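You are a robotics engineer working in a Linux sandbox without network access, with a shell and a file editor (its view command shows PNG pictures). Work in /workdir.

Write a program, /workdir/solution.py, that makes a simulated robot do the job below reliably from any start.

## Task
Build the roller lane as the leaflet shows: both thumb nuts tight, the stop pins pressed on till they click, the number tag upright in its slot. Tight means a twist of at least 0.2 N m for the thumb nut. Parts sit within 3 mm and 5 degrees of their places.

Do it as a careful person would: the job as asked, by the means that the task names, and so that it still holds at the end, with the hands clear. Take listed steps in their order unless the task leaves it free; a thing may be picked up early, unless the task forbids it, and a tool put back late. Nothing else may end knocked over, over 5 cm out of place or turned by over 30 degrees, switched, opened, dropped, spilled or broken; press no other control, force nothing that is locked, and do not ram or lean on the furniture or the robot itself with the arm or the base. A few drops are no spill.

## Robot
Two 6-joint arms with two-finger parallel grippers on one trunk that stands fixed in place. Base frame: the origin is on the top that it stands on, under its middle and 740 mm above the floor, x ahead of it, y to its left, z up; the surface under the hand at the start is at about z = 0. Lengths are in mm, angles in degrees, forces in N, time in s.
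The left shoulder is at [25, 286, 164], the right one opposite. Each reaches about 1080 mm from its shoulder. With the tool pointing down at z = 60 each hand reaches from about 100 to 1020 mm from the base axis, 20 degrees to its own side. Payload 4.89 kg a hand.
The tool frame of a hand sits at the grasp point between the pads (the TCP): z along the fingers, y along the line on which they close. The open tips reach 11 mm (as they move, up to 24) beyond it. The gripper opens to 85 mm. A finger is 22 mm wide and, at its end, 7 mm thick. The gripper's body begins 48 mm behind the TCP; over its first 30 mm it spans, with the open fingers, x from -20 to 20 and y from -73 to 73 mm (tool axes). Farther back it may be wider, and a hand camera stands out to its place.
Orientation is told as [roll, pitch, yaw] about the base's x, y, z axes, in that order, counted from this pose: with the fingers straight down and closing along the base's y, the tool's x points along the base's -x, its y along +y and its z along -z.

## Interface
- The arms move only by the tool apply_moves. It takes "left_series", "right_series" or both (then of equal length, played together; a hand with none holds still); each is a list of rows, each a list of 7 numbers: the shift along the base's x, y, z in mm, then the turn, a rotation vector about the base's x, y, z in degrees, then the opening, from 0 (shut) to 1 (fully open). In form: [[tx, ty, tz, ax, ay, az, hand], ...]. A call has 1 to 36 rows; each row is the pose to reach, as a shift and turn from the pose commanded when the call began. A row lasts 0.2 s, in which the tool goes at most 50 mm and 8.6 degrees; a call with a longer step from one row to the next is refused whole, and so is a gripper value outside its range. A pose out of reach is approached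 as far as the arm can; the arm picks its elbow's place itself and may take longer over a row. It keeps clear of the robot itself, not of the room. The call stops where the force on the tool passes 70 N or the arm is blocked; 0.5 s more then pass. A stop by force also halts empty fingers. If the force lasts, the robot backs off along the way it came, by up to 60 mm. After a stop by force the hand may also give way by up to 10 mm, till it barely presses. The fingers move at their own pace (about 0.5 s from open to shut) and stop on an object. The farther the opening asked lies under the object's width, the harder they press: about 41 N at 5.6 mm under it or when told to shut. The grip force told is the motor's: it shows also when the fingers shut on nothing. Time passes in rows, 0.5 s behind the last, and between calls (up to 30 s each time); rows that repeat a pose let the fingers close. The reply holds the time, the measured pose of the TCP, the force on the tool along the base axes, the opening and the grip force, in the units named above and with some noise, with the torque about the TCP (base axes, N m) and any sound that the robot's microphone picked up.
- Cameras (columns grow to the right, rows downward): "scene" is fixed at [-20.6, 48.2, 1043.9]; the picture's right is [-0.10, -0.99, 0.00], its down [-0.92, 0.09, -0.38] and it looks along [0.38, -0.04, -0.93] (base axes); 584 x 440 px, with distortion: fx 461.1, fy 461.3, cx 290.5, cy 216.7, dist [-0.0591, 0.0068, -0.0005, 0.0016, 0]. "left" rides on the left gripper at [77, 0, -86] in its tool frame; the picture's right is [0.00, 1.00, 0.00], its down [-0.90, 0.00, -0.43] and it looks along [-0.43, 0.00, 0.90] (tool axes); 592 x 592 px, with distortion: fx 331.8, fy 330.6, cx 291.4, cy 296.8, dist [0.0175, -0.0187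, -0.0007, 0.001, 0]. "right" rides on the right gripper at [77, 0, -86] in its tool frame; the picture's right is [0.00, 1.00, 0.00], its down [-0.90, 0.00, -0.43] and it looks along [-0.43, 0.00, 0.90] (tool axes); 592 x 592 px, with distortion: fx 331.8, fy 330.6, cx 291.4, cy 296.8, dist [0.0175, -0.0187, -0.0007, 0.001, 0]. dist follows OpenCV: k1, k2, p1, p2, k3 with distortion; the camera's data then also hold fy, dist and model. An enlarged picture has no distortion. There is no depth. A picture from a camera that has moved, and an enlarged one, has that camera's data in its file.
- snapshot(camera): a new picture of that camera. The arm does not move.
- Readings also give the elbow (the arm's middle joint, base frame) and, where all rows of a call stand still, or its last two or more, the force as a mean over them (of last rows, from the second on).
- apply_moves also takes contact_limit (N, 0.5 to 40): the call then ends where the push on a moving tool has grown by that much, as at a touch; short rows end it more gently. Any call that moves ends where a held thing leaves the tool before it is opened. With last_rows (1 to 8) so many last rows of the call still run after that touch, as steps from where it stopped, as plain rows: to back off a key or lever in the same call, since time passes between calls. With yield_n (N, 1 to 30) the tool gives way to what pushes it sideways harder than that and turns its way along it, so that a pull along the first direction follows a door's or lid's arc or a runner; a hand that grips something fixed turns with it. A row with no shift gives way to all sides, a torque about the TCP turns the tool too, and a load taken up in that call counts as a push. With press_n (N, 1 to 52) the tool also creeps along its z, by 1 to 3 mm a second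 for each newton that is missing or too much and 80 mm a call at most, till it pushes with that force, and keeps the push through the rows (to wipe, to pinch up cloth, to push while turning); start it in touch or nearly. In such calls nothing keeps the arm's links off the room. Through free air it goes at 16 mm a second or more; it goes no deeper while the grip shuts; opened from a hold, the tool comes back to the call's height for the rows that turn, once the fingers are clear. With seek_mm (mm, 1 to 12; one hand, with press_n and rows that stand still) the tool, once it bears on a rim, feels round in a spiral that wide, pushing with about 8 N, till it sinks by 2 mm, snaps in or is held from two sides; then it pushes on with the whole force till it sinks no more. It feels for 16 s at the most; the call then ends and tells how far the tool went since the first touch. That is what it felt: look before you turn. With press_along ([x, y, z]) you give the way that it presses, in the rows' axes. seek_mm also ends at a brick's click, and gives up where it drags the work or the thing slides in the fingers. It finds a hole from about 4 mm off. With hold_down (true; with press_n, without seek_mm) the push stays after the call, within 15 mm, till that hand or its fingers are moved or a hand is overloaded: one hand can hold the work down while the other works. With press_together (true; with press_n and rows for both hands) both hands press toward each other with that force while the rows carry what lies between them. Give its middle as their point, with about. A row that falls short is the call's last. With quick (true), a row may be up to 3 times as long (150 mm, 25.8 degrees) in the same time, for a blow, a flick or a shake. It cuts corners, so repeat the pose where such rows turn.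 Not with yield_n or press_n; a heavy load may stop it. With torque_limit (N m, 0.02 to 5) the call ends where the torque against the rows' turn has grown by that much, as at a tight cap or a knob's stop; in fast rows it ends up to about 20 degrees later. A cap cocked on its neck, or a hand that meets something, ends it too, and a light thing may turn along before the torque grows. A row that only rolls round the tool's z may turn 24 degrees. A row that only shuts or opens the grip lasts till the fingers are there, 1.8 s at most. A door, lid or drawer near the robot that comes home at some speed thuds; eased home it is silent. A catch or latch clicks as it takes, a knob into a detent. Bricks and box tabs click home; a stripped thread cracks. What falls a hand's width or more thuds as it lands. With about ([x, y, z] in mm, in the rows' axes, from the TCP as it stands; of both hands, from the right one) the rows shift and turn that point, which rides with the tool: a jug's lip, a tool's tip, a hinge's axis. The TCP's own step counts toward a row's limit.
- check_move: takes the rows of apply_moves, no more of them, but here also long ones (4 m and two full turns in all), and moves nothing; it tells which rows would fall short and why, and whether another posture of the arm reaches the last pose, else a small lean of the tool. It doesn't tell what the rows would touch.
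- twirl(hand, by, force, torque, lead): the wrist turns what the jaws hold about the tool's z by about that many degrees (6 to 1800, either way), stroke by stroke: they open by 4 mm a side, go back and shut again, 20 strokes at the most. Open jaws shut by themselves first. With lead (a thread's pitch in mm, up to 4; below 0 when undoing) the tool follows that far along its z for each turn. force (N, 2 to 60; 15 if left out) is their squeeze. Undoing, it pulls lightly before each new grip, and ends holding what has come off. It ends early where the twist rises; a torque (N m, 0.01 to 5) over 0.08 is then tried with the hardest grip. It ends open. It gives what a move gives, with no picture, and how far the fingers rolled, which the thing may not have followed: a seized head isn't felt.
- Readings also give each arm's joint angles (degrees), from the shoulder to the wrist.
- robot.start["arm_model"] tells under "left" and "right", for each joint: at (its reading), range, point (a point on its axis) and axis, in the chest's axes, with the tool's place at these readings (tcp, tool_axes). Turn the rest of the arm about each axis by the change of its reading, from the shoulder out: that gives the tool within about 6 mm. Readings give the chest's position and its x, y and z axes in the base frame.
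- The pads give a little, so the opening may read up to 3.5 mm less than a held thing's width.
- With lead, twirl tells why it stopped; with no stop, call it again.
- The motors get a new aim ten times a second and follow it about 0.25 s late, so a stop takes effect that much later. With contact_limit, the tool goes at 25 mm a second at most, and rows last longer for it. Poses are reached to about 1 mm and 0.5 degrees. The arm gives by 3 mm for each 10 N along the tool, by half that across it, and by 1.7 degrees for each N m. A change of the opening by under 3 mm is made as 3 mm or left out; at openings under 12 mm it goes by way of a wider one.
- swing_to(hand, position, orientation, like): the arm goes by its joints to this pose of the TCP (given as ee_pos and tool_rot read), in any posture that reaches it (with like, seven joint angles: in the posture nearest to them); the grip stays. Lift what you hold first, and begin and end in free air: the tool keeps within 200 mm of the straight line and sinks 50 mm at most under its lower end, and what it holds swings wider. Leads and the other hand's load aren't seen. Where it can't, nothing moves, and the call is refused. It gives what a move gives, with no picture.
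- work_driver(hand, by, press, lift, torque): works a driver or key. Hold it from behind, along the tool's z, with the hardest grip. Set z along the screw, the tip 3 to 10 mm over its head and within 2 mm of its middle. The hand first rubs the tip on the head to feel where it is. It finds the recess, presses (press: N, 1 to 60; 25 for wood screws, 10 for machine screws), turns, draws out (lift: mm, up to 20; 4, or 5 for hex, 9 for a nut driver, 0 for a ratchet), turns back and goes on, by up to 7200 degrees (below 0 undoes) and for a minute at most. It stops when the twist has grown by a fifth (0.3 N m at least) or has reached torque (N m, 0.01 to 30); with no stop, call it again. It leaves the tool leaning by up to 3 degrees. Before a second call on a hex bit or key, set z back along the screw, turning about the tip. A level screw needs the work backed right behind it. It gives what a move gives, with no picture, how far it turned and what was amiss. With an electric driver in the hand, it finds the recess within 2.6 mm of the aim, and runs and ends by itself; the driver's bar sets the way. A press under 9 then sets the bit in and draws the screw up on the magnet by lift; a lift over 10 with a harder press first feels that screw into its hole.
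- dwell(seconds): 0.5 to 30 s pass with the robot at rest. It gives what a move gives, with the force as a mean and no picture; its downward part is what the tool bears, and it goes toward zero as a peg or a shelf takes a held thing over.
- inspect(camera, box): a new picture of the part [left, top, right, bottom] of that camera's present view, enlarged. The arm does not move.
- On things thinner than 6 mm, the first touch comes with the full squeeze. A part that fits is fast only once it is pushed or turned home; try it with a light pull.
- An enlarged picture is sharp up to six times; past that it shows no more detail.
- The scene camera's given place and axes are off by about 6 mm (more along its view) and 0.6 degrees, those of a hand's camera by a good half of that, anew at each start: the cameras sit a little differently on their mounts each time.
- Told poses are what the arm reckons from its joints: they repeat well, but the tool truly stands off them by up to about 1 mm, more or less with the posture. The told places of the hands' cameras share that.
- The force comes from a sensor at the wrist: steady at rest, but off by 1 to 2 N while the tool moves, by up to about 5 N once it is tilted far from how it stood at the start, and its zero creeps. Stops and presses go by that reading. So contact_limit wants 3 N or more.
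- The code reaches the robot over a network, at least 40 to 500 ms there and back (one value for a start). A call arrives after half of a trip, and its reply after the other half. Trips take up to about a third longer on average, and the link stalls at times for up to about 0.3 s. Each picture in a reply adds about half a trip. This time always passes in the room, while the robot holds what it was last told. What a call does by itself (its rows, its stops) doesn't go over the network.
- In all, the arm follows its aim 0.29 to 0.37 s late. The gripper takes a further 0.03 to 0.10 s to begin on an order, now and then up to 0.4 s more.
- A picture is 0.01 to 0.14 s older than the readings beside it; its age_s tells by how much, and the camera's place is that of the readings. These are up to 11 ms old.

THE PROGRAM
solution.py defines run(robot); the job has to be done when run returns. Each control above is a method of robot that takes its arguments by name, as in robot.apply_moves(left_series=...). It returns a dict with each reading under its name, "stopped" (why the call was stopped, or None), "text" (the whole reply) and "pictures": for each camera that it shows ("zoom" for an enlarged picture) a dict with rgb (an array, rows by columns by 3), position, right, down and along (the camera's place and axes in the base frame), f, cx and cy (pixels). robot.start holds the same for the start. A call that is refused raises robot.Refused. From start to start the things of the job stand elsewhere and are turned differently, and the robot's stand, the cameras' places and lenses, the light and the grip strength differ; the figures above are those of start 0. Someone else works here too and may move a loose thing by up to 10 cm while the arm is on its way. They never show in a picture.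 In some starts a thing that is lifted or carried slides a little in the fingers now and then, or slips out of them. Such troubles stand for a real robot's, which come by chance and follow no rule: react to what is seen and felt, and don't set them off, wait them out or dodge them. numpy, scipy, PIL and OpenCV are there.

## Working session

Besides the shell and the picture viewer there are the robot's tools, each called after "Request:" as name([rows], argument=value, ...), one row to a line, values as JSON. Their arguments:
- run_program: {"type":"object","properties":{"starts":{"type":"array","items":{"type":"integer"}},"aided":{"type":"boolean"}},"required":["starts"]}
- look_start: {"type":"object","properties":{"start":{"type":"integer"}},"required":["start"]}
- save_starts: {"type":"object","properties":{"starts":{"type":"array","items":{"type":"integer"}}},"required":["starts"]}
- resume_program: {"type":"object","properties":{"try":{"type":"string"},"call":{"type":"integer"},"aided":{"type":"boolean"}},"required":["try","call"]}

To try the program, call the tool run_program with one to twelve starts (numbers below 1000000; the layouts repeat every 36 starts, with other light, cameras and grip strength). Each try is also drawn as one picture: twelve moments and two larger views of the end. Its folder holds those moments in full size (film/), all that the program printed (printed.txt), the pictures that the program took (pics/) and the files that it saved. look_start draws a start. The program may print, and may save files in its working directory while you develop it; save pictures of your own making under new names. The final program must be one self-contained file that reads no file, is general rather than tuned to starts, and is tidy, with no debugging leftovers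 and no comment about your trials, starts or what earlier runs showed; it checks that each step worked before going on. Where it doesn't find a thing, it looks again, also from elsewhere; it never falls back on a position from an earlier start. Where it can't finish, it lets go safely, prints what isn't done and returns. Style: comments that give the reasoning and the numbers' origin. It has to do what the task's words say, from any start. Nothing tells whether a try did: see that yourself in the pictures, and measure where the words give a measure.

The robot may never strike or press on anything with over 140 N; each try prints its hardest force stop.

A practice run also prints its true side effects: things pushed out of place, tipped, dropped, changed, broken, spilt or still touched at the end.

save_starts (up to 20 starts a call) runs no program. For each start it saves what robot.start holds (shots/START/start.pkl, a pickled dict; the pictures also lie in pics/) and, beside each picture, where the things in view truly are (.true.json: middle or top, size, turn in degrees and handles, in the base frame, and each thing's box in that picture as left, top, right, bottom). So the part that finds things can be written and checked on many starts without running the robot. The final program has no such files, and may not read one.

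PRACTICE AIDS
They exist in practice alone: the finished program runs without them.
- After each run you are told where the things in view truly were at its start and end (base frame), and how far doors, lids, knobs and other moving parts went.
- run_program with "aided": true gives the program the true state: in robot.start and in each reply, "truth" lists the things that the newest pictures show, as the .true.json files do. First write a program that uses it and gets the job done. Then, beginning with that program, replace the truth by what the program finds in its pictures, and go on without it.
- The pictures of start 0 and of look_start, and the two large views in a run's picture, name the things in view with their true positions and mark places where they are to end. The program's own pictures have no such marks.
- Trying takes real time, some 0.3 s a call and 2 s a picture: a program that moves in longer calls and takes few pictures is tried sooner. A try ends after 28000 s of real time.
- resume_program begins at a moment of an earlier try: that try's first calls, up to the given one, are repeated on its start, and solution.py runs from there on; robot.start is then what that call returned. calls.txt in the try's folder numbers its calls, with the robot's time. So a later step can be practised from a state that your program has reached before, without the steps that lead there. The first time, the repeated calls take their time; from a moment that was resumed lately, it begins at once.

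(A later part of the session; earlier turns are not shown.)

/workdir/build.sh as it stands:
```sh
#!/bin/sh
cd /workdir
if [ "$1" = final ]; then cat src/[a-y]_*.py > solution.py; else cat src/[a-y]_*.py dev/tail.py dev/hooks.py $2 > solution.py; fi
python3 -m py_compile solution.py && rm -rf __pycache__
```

Request:
run_program(starts=[27,2,9,16], aided=true)

```text
start 27: the program ran to its end; ended at 474 s after 161 calls; force stops 0; side effects: none; picture: runs/059_start27/film.png
truly, at the start (base frame, mm): lane frame middle [217.0, 72.0, 33.0], turned 94.0 degrees; tag reader middle [198.0, 469.0, 8.0], turned 89.0 degrees; lane roller middle [293.0, -167.0, 24.0], turned -104.0 degrees; brake roller middle [254.0, -330.0, 24.0], turned -104.0 degrees; lane roller middle [283.0, -207.0, 24.0], turned -104.0 degrees; lane roller middle [273.0, -248.0, 24.0], turned -104.0 degrees; lane roller middle [263.0, -289.0, 24.0], turned -104.0 degrees; lane roller middle [244.0, -371.0, 24.0], turned -104.0 degrees; guide rail middle [338.0, 26.0, 7.0], turned -90.0 degrees; guide rail middle [429.0, 36.0, 7.0], turned -93.0 degrees; stop bar middle [376.0, 309.0, 6.0], turned 46.0 degrees; number tag middle [238.0, 312.0, 24.0], turned -2.0 degrees; stop pin middle [372.0, 124.0, 11.0], turned 38.0 degrees; thumb nut middle [297.0, 444.0, 9.0], turned -102.0 degrees; stop pin middle [360.0, 237.0, 11.0], turned 83.0 degrees; leaflet middle [565.0, 48.0, 133.0], turned -91.0 degrees
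truly, at the end (base frame, mm): lane frame middle [217.0, 72.0, 33.0], turned 94.0 degrees; tag reader middle [198.0, 469.0, 8.0], turned 89.0 degrees; lane roller middle [293.0, -167.0, 24.0], turned -104.0 degrees; brake roller middle [254.0, -330.0, 24.0], turned -104.0 degrees; lane roller middle [283.0, -207.0, 24.0], turned -104.0 degrees; lane roller middle [273.0, -248.0, 24.0], turned -104.0 degrees; lane roller middle [263.0, -289.0, 24.0], turned -104.0 degrees; lane roller middle [244.0, -371.0, 24.0], turned -104.0 degrees; guide rail middle [338.0, 26.0, 7.0], turned -90.0 degrees; guide rail middle [429.0, 36.0, 7.0], turned -93.0 degrees; stop bar middle [376.0, 309.0, 6.0], turned 46.0 degrees; number tag middle [200.0, -118.0, 16.0], turned 4.0 degrees; thumb nut middle [162.0, 323.0, 9.0], turned 8.0 degrees; stop pin middle [372.0, 124.0, 11.0], turned 38.0 degrees; thumb nut middle [297.0, 444.0, 9.0], turned -102.0 degrees
fitted
failed no grip reaches both the number tag and its place

start 2: the program ran to its end; ended at 666 s after 208 calls; force stops 0; side effects: none; picture: runs/059_start2/film.png
truly, at the start (base frame, mm): lane frame middle [296.0, -295.0, 33.0], turned -88.0 degrees; tag reader middle [407.0, -69.0, 8.0], turned 145.0 degrees; lane roller middle [294.0, -593.0, 24.0], turned -109.0 degrees; brake roller middle [240.0, -753.0, 24.0], turned -109.0 degrees; lane roller middle [280.0, -633.0, 24.0], turned -109.0 degrees; lane roller middle [267.0, -673.0, 24.0], turned -109.0 degrees; lane roller middle [254.0, -713.0, 24.0], turned -109.0 degrees; lane roller middle [227.0, -793.0, 24.0], turned -109.0 degrees; guide rail middle [409.0, -408.0, 7.0], turned -91.0 degrees; guide rail middle [465.0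, -257.0, 7.0], turned 90.0 degrees; stop bar middle [580.0, 95.0, 6.0], turned -99.0 degrees; number tag middle [176.0, -71.0, 24.0], turned -19.0 degrees; thumb nut middle [222.0, 50.0, 9.0], turned -111.0 degrees; stop pin middle [420.0, 4.0, 11.0], turned 70.0 degrees; thumb nut middle [315.0, -3.0, 9.0], turned 107.0 degrees; stop pin middle [142.0, -283.0, 11.0], turned -161.0 degrees
truly, at the end (base frame, mm): lane frame middle [296.0, -295.0, 33.0], turned -88.0 degrees; tag reader middle [407.0, -70.0, 8.0], turned 145.0 degrees; lane roller middle [294.0, -593.0, 24.0], turned -109.0 degrees; brake roller middle [240.0, -753.0, 24.0], turned -109.0 degrees; lane roller middle [280.0, -633.0, 24.0], turned -109.0 degrees; lane roller middle [267.0, -673.0, 24.0], turned -109.0 degrees; lane roller middle [254.0, -713.0, 24.0], turned -109.0 degrees; lane roller middle [227.0, -793.0, 24.0], turned -109.0 degrees; guide rail middle [409.0, -408.0, 7.0], turned -91.0 degrees; guide rail middle [465.0, -257.0, 7.0], turned 90.0 degrees; stop bar middle [580.0, 95.0, 6.0], turned -99.0 degrees; number tag middle [291.0, -128.0, 34.0], turned -178.0 degrees; thumb nut middle [222.0, 50.0, 9.0], turned -111.0 degrees; stop pin middle [420.0, 4.0, 11.0], turned 70.0 degrees; thumb nut middle [313.0, 0.0, 9.0], turned 109.0 degrees; stop pin middle [142.0, -283.0, 11.0], turned -161.0 degrees
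fitted
number tag: it slipped out of the fingers
fitted

start 9: the program ran to its end; ended at 492 s after 169 calls; force stops 0; side effects: none; picture: runs/059_start9/film.png
truly, at the start (base frame, mm): lane frame middle [232.0, -2.0, 33.0], turned 83.0 degrees; tag reader middle [420.0, 339.0, 8.0], turned 19.0 degrees; lane roller middle [385.0, -274.0, 24.0], turned -80.0 degrees; brake roller middle [414.0, -439.0, 24.0], turned -80.0 degrees; lane roller middle [392.0, -315.0, 24.0], turned -80.0 degrees; lane roller middle [400.0, -357.0, 24.0], turned -80.0 degrees; lane roller middle [407.0, -398.0, 24.0], turned -80.0 degrees; lane roller middle [421.0, -481.0, 24.0], turned -80.0 degrees; guide rail middle [374.0, -26.0, 7.0], turned 84.0 degrees; guide rail middle [461.0, 99.0, 7.0], turned -88.0 degrees; number tag middle [262.0, 232.0, 24.0], turned -14.0 degrees; thumb nut middle [259.0, 384.0, 9.0], turned 139.0 degrees; stop pin middle [583.0, 344.0, 11.0], turned 171.0 degrees; thumb nut middle [326.0, 323.0, 9.0], turned 175.0 degrees; stop pin middle [322.0, 259.0, 11.0], turned -118.0 degrees; leaflet middle [625.0, -20.0, 133.0], turned -90.0 degrees
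truly, at the end (base frame, mm): lane frame middle [232.0, -2.0, 33.0], turned 83.0 degrees; lane roller middle [385.0, -274.0, 24.0], turned -80.0 degrees; brake roller middle [414.0, -439.0, 24.0], turned -80.0 degrees; lane roller middle [392.0, -315.0, 24.0], turned -80.0 degrees; lane roller middle [400.0, -357.0, 24.0], turned -80.0 degrees; lane roller middle [407.0, -398.0, 24.0], turned -80.0 degrees; lane roller middle [421.0, -481.0, 24.0], turned -80.0 degrees; guide rail middle [374.0, -26.0, 7.0], turned 84.0 degrees; guide rail middle [461.0, 99.0, 7.0], turned -88.0 degrees; stop bar middle [158.0, 263.0, 6.0], turned -179.0 degrees; number tag middle [212.0, -167.0, 34.0], turned -6.0 degrees; thumb nut middle [259.0, 384.0, 9.0], turned 139.0 degrees; thumb nut middle [326.0, 323.0, 9.0], turned 175.0 degrees; stop pin middle [322.0, 259.0, 11.0], turned -118.0 degrees
fitted
fitted

start 16: the program ran to its end; ended at 532 s after 164 calls; force stops 0; side effects: none; picture: runs/059_start16/film.png
truly, at the start (base frame, mm): lane frame middle [152.0, -54.0, 33.0], turned -92.0 degrees; tag reader middle [344.0, 226.0, 8.0], turned 45.0 degrees; lane roller middle [296.0, -294.0, 24.0], turned -101.0 degrees; brake roller middle [264.0, -459.0, 24.0], turned -101.0 degrees; lane roller middle [288.0, -335.0, 24.0], turned -101.0 degrees; lane roller middle [280.0, -376.0, 24.0], turned -101.0 degrees; lane roller middle [272.0, -418.0, 24.0], turned -101.0 degrees; lane roller middle [256.0, -500.0, 24.0], turned -101.0 degrees; guide rail middle [283.0, -115.0, 7.0], turned -97.0 degrees; guide rail middle [332.0, -76.0, 7.0], turned -90.0 degrees; stop bar middle [314.0, 127.0, 6.0], turned -111.0 degrees; number tag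 middle [211.0, 212.0, 24.0], turned 18.0 degrees; thumb nut middle [465.0, 280.0, 9.0], turned -17.0 degrees; stop pin middle [367.0, 52.0, 11.0], turned 99.0 degrees; thumb nut middle [367.0, 297.0, 9.0], turned -112.0 degrees; stop pin middle [289.0, 306.0, 11.0], turned -167.0 degrees
truly, at the end (base frame, mm): lane frame middle [152.0, -54.0, 33.0], turned -92.0 degrees; tag reader middle [344.0, 226.0, 8.0], turned 45.0 degrees; lane roller middle [296.0, -294.0, 24.0], turned -101.0 degrees; brake roller middle [264.0, -459.0, 24.0], turned -101.0 degrees; lane roller middle [288.0, -335.0, 24.0], turned -101.0 degrees; lane roller middle [280.0, -376.0, 24.0], turned -101.0 degrees; lane roller middle [272.0, -418.0, 24.0], turned -101.0 degrees; lane roller middle [256.0, -500.0, 24.0], turned -101.0 degrees; guide rail middle [283.0, -115.0, 7.0], turned -97.0 degrees; guide rail middle [332.0, -76.0, 7.0], turned -90.0 degrees; stop bar middle [314.0, 127.0, 6.0], turned -111.0 degrees; number tag middle [79.0, 94.0, 17.0], turned -92.0 degrees; thumb nut middle [465.0, 280.0, 9.0], turned -17.0 degrees; stop pin middle [367.0, 52.0, 11.0], turned 99.0 degrees; thumb nut middle [367.0, 297.0, 9.0], turned -112.0 degrees; stop pin middle [289.0, 306.0, 11.0], turned -167.0 degrees
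fitted
failed no grip reaches both the number tag and its place
```

```bash
cd /workdir && for s in 27 2 9 16; do echo == $s; grep "TOPPLED\|EXAM\|choose\|TROUBLE\|in_hand" runs/059_start$s/notes.txt | cut -c1-190; done
```

```text
== 27
  [31 90s] choose ===== number tag right cost 1.81 tilt 0  
  [45 124s] TOPPLED [139.3  -77.97  29.64] d 20.19
  [52 139s] EXAM #15 number tag q 1.07 [147.  -78.2  16.5] [-0.43  0.01  0.9 ] cpu 38 ([147.0, -78.0, 17.0], 26, -86.0)
  [52 139s] choose ===== number tag right cost 7.51 tilt 28  TABLE [ 440. -240.    2.]
  [67 198s] choose ===== number tag right cost 7.32 tilt 45  
  [80 228s] in_hand #18 [0.97, 0.95, 0.96] [-0.23  0.45  0.03 -0.15 -0.3   0.  ] err [0.1 0.9 2.5]
  [93 249s] EXAM #22 number tag q 1.2 [228.6 -94.3  34. ] [ 0. -0.  1.] cpu 50 ([228.0, -95.0, 34.0], 0, -176.0)
  [93 249s] choose ===== number tag right cost 1.74 tilt 0  
  [108 309s] TOPPLED [ 201.03 -125.93   29.51] d 23.39
  [114 318s] EXAM #26 number tag q 1.24 [ 200.3 -118.3   15.4] [-0.5   0.    0.86] cpu 47 ([200.0, -118.0, 16.0], 31, 4.0)
  [158 460s] choose TROUBLE no grip reaches both the number tag and its place
== 2
  [50 160s] choose ===== number tag right cost 1.8 tilt 0  
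  [66 203s] TOPPLED [ 259.17 -103.9    29.58] d 17.86
  [72 214s] EXAM #22 number tag q 1.19 [ 258.4 -111.    18.1] [-0.38 -0.01  0.93] cpu 40 ([260.0, -111.0, 17.0], 23, -178.0)
  [72 214s] choose ===== number tag right cost 8.38 tilt 28  TABLE [520. -40.   2.]
  [88 281s] choose ===== number tag right cost 5.02 tilt 45  
  [99 303s] in_hand #25 [0.8, 0.8, 0.83] [ 0.36 -0.5  -0.77  0.05 -0.3  -0.26] err [-1.4 -0.3  0.3]
  [113 332s] EXAM #29 number tag q 0.94 [ 290.1 -128.4   34.5] [-0.  0.  1.] cpu 44 ([291.0, -129.0, 34.0], 0, -178.0)
  [113 332s] choose ===== number tag right cost 1.7 tilt 0  
  [127 392s] TOPPLED [ 203.76 -152.47   29.87] d 21.17
  [133 403s] EXAM #33 number tag q 1.19 [ 208.7 -155.5   16.9] [-0.59 -0.    0.81] cpu 38 ([209.0, -156.0, 16.0], 34, -88.0)
  [133 403s] choose ===== number tag right cost 6.93 tilt 7  TABLE [520. -40.   2.]
  [148 467s] choose ===== number tag right cost 5.02 tilt 45  
  [160 502s] put TROUBLE it slipped out of the fingers
  [166 513s] EXAM #38 number tag q 1.43 [320.2 -40.8   2.7] [-1.   -0.02 -0.04] cpu 39 ([321.0, -41.0, 2.0], 90, -43.0)
  [166 513s] choose ===== number tag right cost 9.38 tilt 0  TABLE [520. -40.   2.]
  [181 575s] choose ===== number tag right cost 5.02 tilt 45  
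  [193 602s] in_hand #41 [0.83, 0.85, 0.85] [-0.21  0.99 -0.69  0.28 -0.04 -0.15] err [0.4 0.4 0.6]
  [206 626s] EXAM #45 number tag q 1.05 [ 290.2 -128.1   34.6] [-0.    0.01  1.  ] cpu 48 ([291.0, -128.0, 34.0], 0, -178.0)
== 9
  [31 88s] choose ===== number tag right cost 1.83 tilt 0  
  [46 125s] TOPPLED [ 238.21 -193.36   29.28] d 16.21
  [52 134s] EXAM #15 number tag q 1.26 [ 238.2 -187.6   16.4] [-0.34  0.    0.94] cpu 38 ([238.0, -188.0, 18.0], 21, 174.0)
  [67 202s] choose ===== number tag left cost 8.34 tilt 28  TABLE [ 240. -320.    2.]
  [83 243s] choose ===== number tag left cost 5.67 tilt 45  
  [93 258s] in_hand #23 [0.84, 0.89, 0.87] [ 1.33 -0.03 -0.44 -0.11 -0.01 -0.25] err [1.  1.1 0.4]
  [107 285s] EXAM #27 number tag q 1.14 [ 212.7 -166.    33.2] [-0. -0.  1.] cpu 41 ([212.0, -167.0, 34.0], 0, 174.0)
  [107 285s] choose ===== number tag left cost 1.83 tilt 0  
  [121 342s] TOPPLED [ 304.07 -155.5    28.78] d 22.66
  [127 351s] EXAM #31 number tag q 1.18 [ 295.9 -153.2   17. ] [-0.46  0.01  0.89] cpu 41 ([295.0, -154.0, 17.0], 29, 83.0)
  [127 351s] choose ===== number tag left cost 6.45 tilt 28  TABLE [ 240. -320.    2.]
  [142 410s] choose ===== number tag left cost 5.59 tilt 45  
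  [152 426s] in_hand #34 [0.86, 0.9, 0.86] [ 1.51  0.2  -0.14  0.09 -0.02 -0.11] err [1.5 0.7 0.4]
  [166 451s] EXAM #38 number tag q 1.15 [ 212.3 -166.2   33.4] [ 0. -0.  1.] cpu 42 ([212.0, -167.0, 34.0], 0, -6.0)
== 16
  [30 95s] choose ===== number tag right cost 1.83 tilt 0  
  [45 135s] TOPPLED [127.27 136.38  29.49] d 15.06
  [51 146s] EXAM #15 number tag q 1.16 [127.  132.3  16.9] [-0.32  0.    0.95] cpu 44 ([127.0, 131.0, 18.0], 19, 178.0)
  [51 146s] choose ===== number tag right cost 7.95 tilt 28  TABLE [480. 400.   2.]
  [67 214s] choose ===== number tag right cost 7.25 tilt 53  
  [84 262s] in_hand #18 [0.88, 0.91, 0.91] [ 1.06  0.04 -0.45  0.11 -0.14  0.16] err [-0.5 -0.3 -0. ]
  [99 299s] EXAM #22 number tag q 1.08 [158.7 113.6  34. ] [ 0. -0.  1.] cpu 42 ([159.0, 113.0, 34.0], 0, 178.0)
  [99 299s] choose ===== number tag right cost 1.89 tilt 0  
  [113 360s] TOPPLED [75.38 94.66 29.69] d 14.83
  [119 370s] EXAM #26 number tag q 1.15 [78.9 94.1 16.9] [-0.35  0.    0.94] cpu 38 ([79.0, 94.0, 17.0], 22, -92.0)
  [162 521s] choose TROUBLE no grip reaches both the number tag and its place
```

```bash
cd /workdir && ./build.sh && awk 'length>120' src/*.py
```

```text
(no output)
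```

Request:
run_program(starts=[175,176,177,178,179,180])

```text
start 175: the program ran to its end; ended at 1047 s after 419 calls; force stops 0; side effects: none; picture: runs/060_start175/film.png
truly, at the start (base frame, mm): lane frame middle [302.0, -3.0, 33.0], turned -91.0 degrees; tag reader middle [151.0, 39.0, 8.0], turned 178.0 degrees; lane roller middle [385.0, -248.0, 24.0], turned -102.0 degrees; brake roller middle [350.0, -412.0, 24.0], turned -102.0 degrees; lane roller middle [376.0, -289.0, 24.0], turned -102.0 degrees; lane roller middle [368.0, -330.0, 24.0], turned -102.0 degrees; lane roller middle [359.0, -371.0, 24.0], turned -102.0 degrees; lane roller middle [342.0, -453.0, 24.0], turned -102.0 degrees; guide rail middle [429.0, 30.0, 7.0], turned -89.0 degrees; guide rail middle [461.0, -20.0, 7.0], turned -89.0 degrees; stop bar middle [170.0, 320.0, 6.0], turned -27.0 degrees; number tag middle [349.0, 239.0, 24.0], turned 0.0 degrees; thumb nut middle [530.0, 341.0, 9.0], turned 90.0 degrees; thumb nut middle [372.0, 307.0, 9.0], turned -98.0 degrees; stop pin middle [228.0, 327.0, 11.0], turned -175.0 degrees; leaflet middle [611.0, 4.0, 133.0], turned -88.0 degrees
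truly, at the end (base frame, mm): lane frame middle [300.0, -4.0, 33.0], turned -91.0 degrees; tag reader middle [300.0, -32.0, 15.0], turned -90.0 degrees; lane roller middle [299.0, -146.0, 35.0], turned -91.0 degrees; brake roller middle [301.0, 37.0, 35.0], turned -91.0 degrees; lane roller middle [300.0, -101.0, 35.0], turned -90.0 degrees; lane roller middle [301.0, -9.0, 35.0], turned -90.0 degrees; lane roller middle [300.0, -54.0, 35.0], turned -91.0 degrees; lane roller middle [302.0, 83.0, 35.0], turned -91.0 degrees; guide rail middle [237.0, -30.0, 47.0], turned -91.0 degrees; guide rail middle [365.0, -32.0, 47.0], turned -91.0 degrees; stop bar middle [302.0, 127.0, 36.0], turned -90.0 degrees; number tag middle [303.0, 163.0, 34.0], turned 0.0 degrees; thumb nut middle [364.0, -32.0, 62.0], turned 125.0 degrees; stop pin middle [276.0, 127.0, 53.0], turned -46.0 degrees; thumb nut middle [236.0, -31.0, 62.0], turned -173.0 degrees; stop pin middle [328.0, 126.0, 53.0], turned 164.0 degrees
tag reader: the fingers shut to 0 mm
The lane is built.

start 176: the program ran to its end; ended at 1314 s after 532 calls; force stops 0; side effects: none; picture: runs/060_start176/film.png
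truly, at the start (base frame, mm): lane frame middle [238.0, -309.0, 33.0], turned -82.0 degrees; tag reader middle [560.0, 46.0, 8.0], turned 20.0 degrees; lane roller middle [292.0, -578.0, 24.0], turned -114.0 degrees; brake roller middle [224.0, -731.0, 24.0], turned -114.0 degrees; lane roller middle [275.0, -616.0, 24.0], turned -114.0 degrees; lane roller middle [258.0, -654.0, 24.0], turned -114.0 degrees; lane roller middle [241.0, -693.0, 24.0], turned -114.0 degrees; lane roller middle [207.0, -769.0, 24.0], turned -114.0 degrees; guide rail middle [403.0, -352.0, 7.0], turned -88.0 degrees; guide rail middle [444.0, -229.0, 7.0], turned -89.0 degrees; stop bar middle [313.0, -4.0, 6.0], turned 31.0 degrees; number tag middle [386.0, -150.0, 24.0], turned -5.0 degrees; thumb nut middle [413.0, -24.0, 9.0], turned -76.0 degrees; stop pin middle [192.0, 67.0, 11.0], turned 6.0 degrees; thumb nut middle [449.0, 24.0, 9.0], turned -107.0 degrees; stop pin middle [251.0, -52.0, 11.0], turned 35.0 degrees
truly, at the end (base frame, mm): lane frame middle [238.0, -309.0, 33.0], turned -82.0 degrees; tag reader middle [242.0, -337.0, 15.0], turned -82.0 degrees; lane roller middle [252.0, -404.0, 35.0], turned -82.0 degrees; brake roller middle [231.0, -268.0, 35.0], turned -82.0 degrees; lane roller middle [244.0, -360.0, 35.0], turned -82.0 degrees; lane roller middle [238.0, -314.0, 35.0], turned -82.0 degrees; lane roller middle [226.0, -223.0, 35.0], turned -82.0 degrees; guide rail middle [178.0, -345.0, 47.0], turned -82.0 degrees; guide rail middle [304.0, -327.0, 47.0], turned -82.0 degrees; stop bar middle [220.0, -180.0, 36.0], turned 99.0 degrees; number tag middle [214.0, -144.0, 34.0], turned 8.0 degrees; thumb nut middle [305.0, -327.0, 62.0], turned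 -55.0 degrees; stop pin middle [193.0, -184.0, 53.0], turned -9.0 degrees; thumb nut middle [178.0, -346.0, 62.0], turned 152.0 degrees; stop pin middle [245.0, -176.0, 53.0], turned 33.0 degrees
lane roller: it slipped out of the fingers
lane roller: it slipped out of the fingers
The lane is built.

start 177: the program ran to its end; ended at 1210 s after 413 calls; force stops 0; side effects: none; picture: runs/060_start177/film.png
truly, at the start (base frame, mm): lane frame middle [289.0, -38.0, 33.0], turned -92.0 degrees; tag reader middle [220.0, 288.0, 8.0], turned -154.0 degrees; lane roller middle [321.0, -279.0, 24.0], turned -84.0 degrees; brake roller middle [338.0, -446.0, 24.0], turned -84.0 degrees; lane roller middle [325.0, -321.0, 24.0], turned -84.0 degrees; lane roller middle [330.0, -362.0, 24.0], turned -84.0 degrees; lane roller middle [334.0, -404.0, 24.0], turned -84.0 degrees; lane roller middle [342.0, -488.0, 24.0], turned -84.0 degrees; guide rail middle [415.0, -45.0, 7.0], turned -88.0 degrees; guide rail middle [490.0, -86.0, 7.0], turned 94.0 degrees; stop bar middle [472.0, 149.0, 6.0], turned 148.0 degrees; number tag middle [331.0, 197.0, 24.0], turned 3.0 degrees; thumb nut middle [310.0, 283.0, 9.0], turned -97.0 degrees; stop pin middle [472.0, 225.0, 11.0], turned 98.0 degrees; thumb nut middle [230.0, 224.0, 9.0], turned -177.0 degrees; stop pin middle [397.0, 150.0, 11.0], turned -7.0 degrees
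truly, at the end (base frame, mm): lane frame middle [287.0, -39.0, 33.0], turned -92.0 degrees; tag reader middle [286.0, -67.0, 15.0], turned 88.0 degrees; lane roller middle [287.0, -43.0, 35.0], turned -92.0 degrees; brake roller middle [289.0, 3.0, 35.0], turned -92.0 degrees; lane roller middle [285.0, -90.0, 35.0], turned -92.0 degrees; lane roller middle [285.0, -135.0, 35.0], turned -92.0 degrees; lane roller middle [283.0, -181.0, 35.0], turned -92.0 degrees; lane roller middle [291.0, 49.0, 35.0], turned -92.0 degrees; guide rail middle [222.0, -64.0, 47.0], turned -92.0 degrees; guide rail middle [350.0, -68.0, 47.0], turned 88.0 degrees; stop bar middle [293.0, 91.0, 36.0], turned 88.0 degrees; number tag middle [293.0, 128.0, 34.0], turned -2.0 degrees; thumb nut middle [222.0, -64.0, 62.0], turned -85.0 degrees; stop pin middle [266.0, 92.0, 53.0], turned 118.0 degrees; thumb nut middle [350.0, -69.0, 62.0], turned -174.0 degrees; stop pin middle [318.0, 91.0, 53.0], turned -17.0 degrees
The lane is built.

start 178: the program ran to its end; ended at 1098 s after 443 calls; force stops 0; side effects: none; picture: runs/060_start178/film.png
truly, at the start (base frame, mm): lane frame middle [305.0, -61.0, 33.0], turned -89.0 degrees; tag reader middle [530.0, 262.0, 8.0], turned 176.0 degrees; lane roller middle [294.0, -291.0, 24.0], turned -87.0 degrees; brake roller middle [304.0, -458.0, 24.0], turned -87.0 degrees; lane roller middle [297.0, -333.0, 24.0], turned -87.0 degrees; lane roller middle [299.0, -375.0, 24.0], turned -87.0 degrees; lane roller middle [301.0, -416.0, 24.0], turned -87.0 degrees; lane roller middle [306.0, -500.0, 24.0], turned -87.0 degrees; guide rail middle [407.0, -73.0, 7.0], turned -88.0 degrees; guide rail middle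 [477.0, -50.0, 7.0], turned -92.0 degrees; stop bar middle [440.0, 308.0, 6.0], turned 180.0 degrees; number tag middle [320.0, 202.0, 24.0], turned -24.0 degrees; thumb nut middle [172.0, -19.0, 9.0], turned 45.0 degrees; stop pin middle [247.0, 248.0, 11.0], turned -151.0 degrees; thumb nut middle [196.0, 65.0, 9.0], turned 176.0 degrees; stop pin middle [492.0, 190.0, 11.0], turned -85.0 degrees
truly, at the end (base frame, mm): lane frame middle [303.0, -61.0, 33.0], turned -89.0 degrees; tag reader middle [305.0, -88.0, 15.0], turned 91.0 degrees; lane roller middle [304.0, -65.0, 35.0], turned -89.0 degrees; brake roller middle [303.0, -19.0, 35.0], turned -89.0 degrees; lane roller middle [305.0, -111.0, 35.0], turned -89.0 degrees; lane roller middle [305.0, -157.0, 35.0], turned -89.0 degrees; lane roller middle [306.0, -203.0, 35.0], turned -89.0 degrees; lane roller middle [303.0, 27.0, 35.0], turned -89.0 degrees; guide rail middle [368.0, -87.0, 47.0], turned -89.0 degrees; guide rail middle [240.0, -89.0, 47.0], turned -89.0 degrees; stop bar middle [302.0, 70.0, 36.0], turned 91.0 degrees; number tag middle [301.0, 106.0, 34.0], turned 1.0 degrees; thumb nut middle [240.0, -90.0, 62.0], turned 51.0 degrees; stop pin middle [327.0, 70.0, 53.0], turned -158.0 degrees; thumb nut middle [368.0, -87.0, 62.0], turned -131.0 degrees; stop pin middle [275.0, 69.0, 53.0], turned -84.0 degrees
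The lane is built.

start 179: the program ran to its end; ended at 1108 s after 443 calls; force stops 0; side effects: none; picture: runs/060_start179/film.png
truly, at the start (base frame, mm): lane frame middle [182.0, 106.0, 33.0], turned -103.0 degrees; tag reader middle [350.0, 69.0, 8.0], turned -40.0 degrees; lane roller middle [434.0, -147.0, 24.0], turned -95.0 degrees; brake roller middle [420.0, -314.0, 24.0], turned -95.0 degrees; lane roller middle [430.0, -189.0, 24.0], turned -95.0 degrees; lane roller middle [427.0, -231.0, 24.0], turned -95.0 degrees; lane roller middle [424.0, -272.0, 24.0], turned -95.0 degrees; lane roller middle [417.0, -356.0, 24.0], turned -95.0 degrees; guide rail middle [417.0, 73.0, 7.0], turned -85.0 degrees; guide rail middle [471.0, 33.0, 7.0], turned -91.0 degrees; stop bar middle [479.0, 433.0, 6.0], turned -1.0 degrees; number tag middle [225.0, 361.0, 24.0], turned 16.0 degrees; thumb nut middle [368.0, 459.0, 9.0], turned 80.0 degrees; stop pin middle [433.0, 232.0, 11.0], turned 30.0 degrees; thumb nut middle [566.0, 486.0, 9.0], turned 121.0 degrees; stop pin middle [199.0, 429.0, 11.0], turned -155.0 degrees
truly, at the end (base frame, mm): lane frame middle [181.0, 106.0, 33.0], turned -104.0 degrees; tag reader middle [175.0, 79.0, 15.0], turned -104.0 degrees; lane roller middle [148.0, -32.0, 35.0], turned -104.0 degrees; brake roller middle [191.0, 147.0, 35.0], turned -104.0 degrees; lane roller middle [157.0, 13.0, 35.0], turned -103.0 degrees; lane roller middle [169.0, 58.0, 35.0], turned -104.0 degrees; lane roller middle [181.0, 102.0, 35.0], turned -104.0 degrees; lane roller middle [202.0, 191.0, 35.0], turned -104.0 degrees; guide rail middle [113.0, 95.0, 47.0], turned -104.0 degrees; guide rail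 middle [237.0, 64.0, 47.0], turned -104.0 degrees; stop bar middle [212.0, 233.0, 36.0], turned -103.0 degrees; number tag middle [220.0, 268.0, 34.0], turned 166.0 degrees; thumb nut middle [112.0, 95.0, 62.0], turned 27.0 degrees; stop pin middle [187.0, 239.0, 53.0], turned 40.0 degrees; thumb nut middle [237.0, 65.0, 62.0], turned 85.0 degrees; stop pin middle [237.0, 227.0, 53.0], turned 85.0 degrees
The lane is built.

start 180: the program ran to its end; ended at 996 s after 407 calls; force stops 0; side effects: none; picture: runs/060_start180/film.png
truly, at the start (base frame, mm): lane frame middle [250.0, -63.0, 33.0], turned -88.0 degrees; tag reader middle [83.0, 128.0, 8.0], turned -38.0 degrees; lane roller middle [245.0, -309.0, 24.0], turned -63.0 degrees; brake roller middle [320.0, -459.0, 24.0], turned -63.0 degrees; lane roller middle [264.0, -346.0, 24.0], turned -63.0 degrees; lane roller middle [283.0, -384.0, 24.0], turned -63.0 degrees; lane roller middle [301.0, -421.0, 24.0], turned -63.0 degrees; lane roller middle [339.0, -496.0, 24.0], turned -63.0 degrees; guide rail middle [376.0, 35.0, 7.0], turned -90.0 degrees; guide rail middle [411.0, -3.0, 7.0], turned -90.0 degrees; stop bar middle [454.0, 244.0, 6.0], turned -116.0 degrees; number tag middle [267.0, 175.0, 24.0], turned -2.0 degrees; thumb nut middle [407.0, 333.0, 9.0], turned -124.0 degrees; thumb nut middle [341.0, 269.0, 9.0], turned 39.0 degrees; stop pin middle [334.0, 167.0, 11.0], turned 50.0 degrees; leaflet middle [563.0, -129.0, 133.0], turned -91.0 degrees
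truly, at the end (base frame, mm): lane frame middle [250.0, -63.0, 33.0], turned -88.0 degrees; tag reader middle [250.0, -91.0, 15.0], turned -87.0 degrees; lane roller middle [252.0, -113.0, 35.0], turned 92.0 degrees; brake roller middle [248.0, -21.0, 35.0], turned -88.0 degrees; lane roller middle [251.0, -67.0, 35.0], turned -88.0 degrees; lane roller middle [253.0, -159.0, 35.0], turned -88.0 degrees; lane roller middle [255.0, -205.0, 35.0], turned -88.0 degrees; lane roller middle [248.0, 24.0, 35.0], turned -88.0 degrees; guide rail middle [187.0, -92.0, 47.0], turned -88.0 degrees; guide rail middle [315.0, -89.0, 47.0], turned -88.0 degrees; stop bar middle [245.0, 68.0, 36.0], turned -88.0 degrees; number tag middle [245.0, 104.0, 34.0], turned 2.0 degrees; thumb nut middle [315.0, -88.0, 62.0], turned -116.0 degrees; stop pin middle [271.0, 68.0, 53.0], turned 83.0 degrees; thumb nut middle [187.0, -93.0, 62.0], turned 66.0 degrees; stop pin middle [219.0, 67.0, 53.0], turned 46.0 degrees
The lane is built.
```

```bash
cd /workdir && grep "EXAM\|TROUBLE\|choose.*roller" runs/060_start176/notes.txt | cut -c1-150; cat dev/last.py; python3 dev/last.py tmp/last.png 060_start176; grep -h "screw_on" runs/060*/notes.txt | cut -c1-80
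```

```text
  [49 131s] choose ===== brake roller right cost 3.18 tilt 10  
  [67 169s] choose ===== lane roller right cost 1.04 tilt 0  
  [75 187s] pick TROUBLE it slipped out of the fingers
  [82 202s] EXAM #21 lane roller q 0.9 [ 207.6 -769.4   23.9] [0.   0.02 1.  ] cpu 19
  [82 202s] choose ===== lane roller right cost 1.04 tilt 0  
  [100 255s] choose ===== lane roller right cost 2.98 tilt 10  
  [109 277s] pick TROUBLE it slipped out of the fingers
  [117 298s] EXAM #28 lane roller q 0.91 [ 239.8 -692.8   24.1] [-0.    0.01  1.  ] cpu 28
  [117 298s] choose ===== lane roller right cost 2.27 tilt 10  
  [134 355s] choose ===== lane roller right cost 3.21 tilt 10  
  [151 388s] choose ===== lane roller right cost 3.57 tilt 20  
  [169 421s] choose ===== lane roller right cost 1.38 tilt 10  
  [530 1277s] EXAM #72 number tag q 1.24 [ 213.6 -143.6   34.5] [-0.01  0.01  1.  ] cpu 36
import sys, glob, os
from PIL import Image, ImageDraw
out, runs = sys.argv[1], sys.argv[2:]
n = 3
W = 420
sheet = Image.new("RGB", (W * n, W * len(runs)))
for r, run in enumerate(runs):
    pics = sorted(glob.glob(f"runs/{run}/pics/*.png"), key=lambda p: int(os.path.basename(p).split("_")[0]))[-n:]
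    for c, p in enumerate(pics):
        im = Image.open(p).convert("RGB").resize((W, W), Image.LANCZOS)
        ImageDraw.Draw(im).text((4, 4), run + " " + os.path.basename(p), fill=(255, 255, 0))
        sheet.paste(im, (c * W, r * W))
sheet.save(out)
  [264 627s] screw_on 0.32 False [] z 52.28
  [327 843s] screw_on 0.33 False [] z 53.86
  [365 883s] screw_on 0.31 False [] z 54.54
  [442 1116s] screw_on 0.33 False [] z 53.71
  [248 706s] screw_on 0.48 False [] z 53.56
  [321 967s] screw_on 0.4 False [] z 53.87
  [284 666s] screw_on 0.38 False [] z 53.53
  [351 887s] screw_on 0.36 False [] z 53.5
  [275 663s] screw_on 0.28 False [] z 54.14
  [345 874s] screw_on 0.33 False [] z 54.04
  [250 584s] screw_on 0.32 False [] z 53.66
  [315 798s] screw_on 0.31 False [] z 54.47
```

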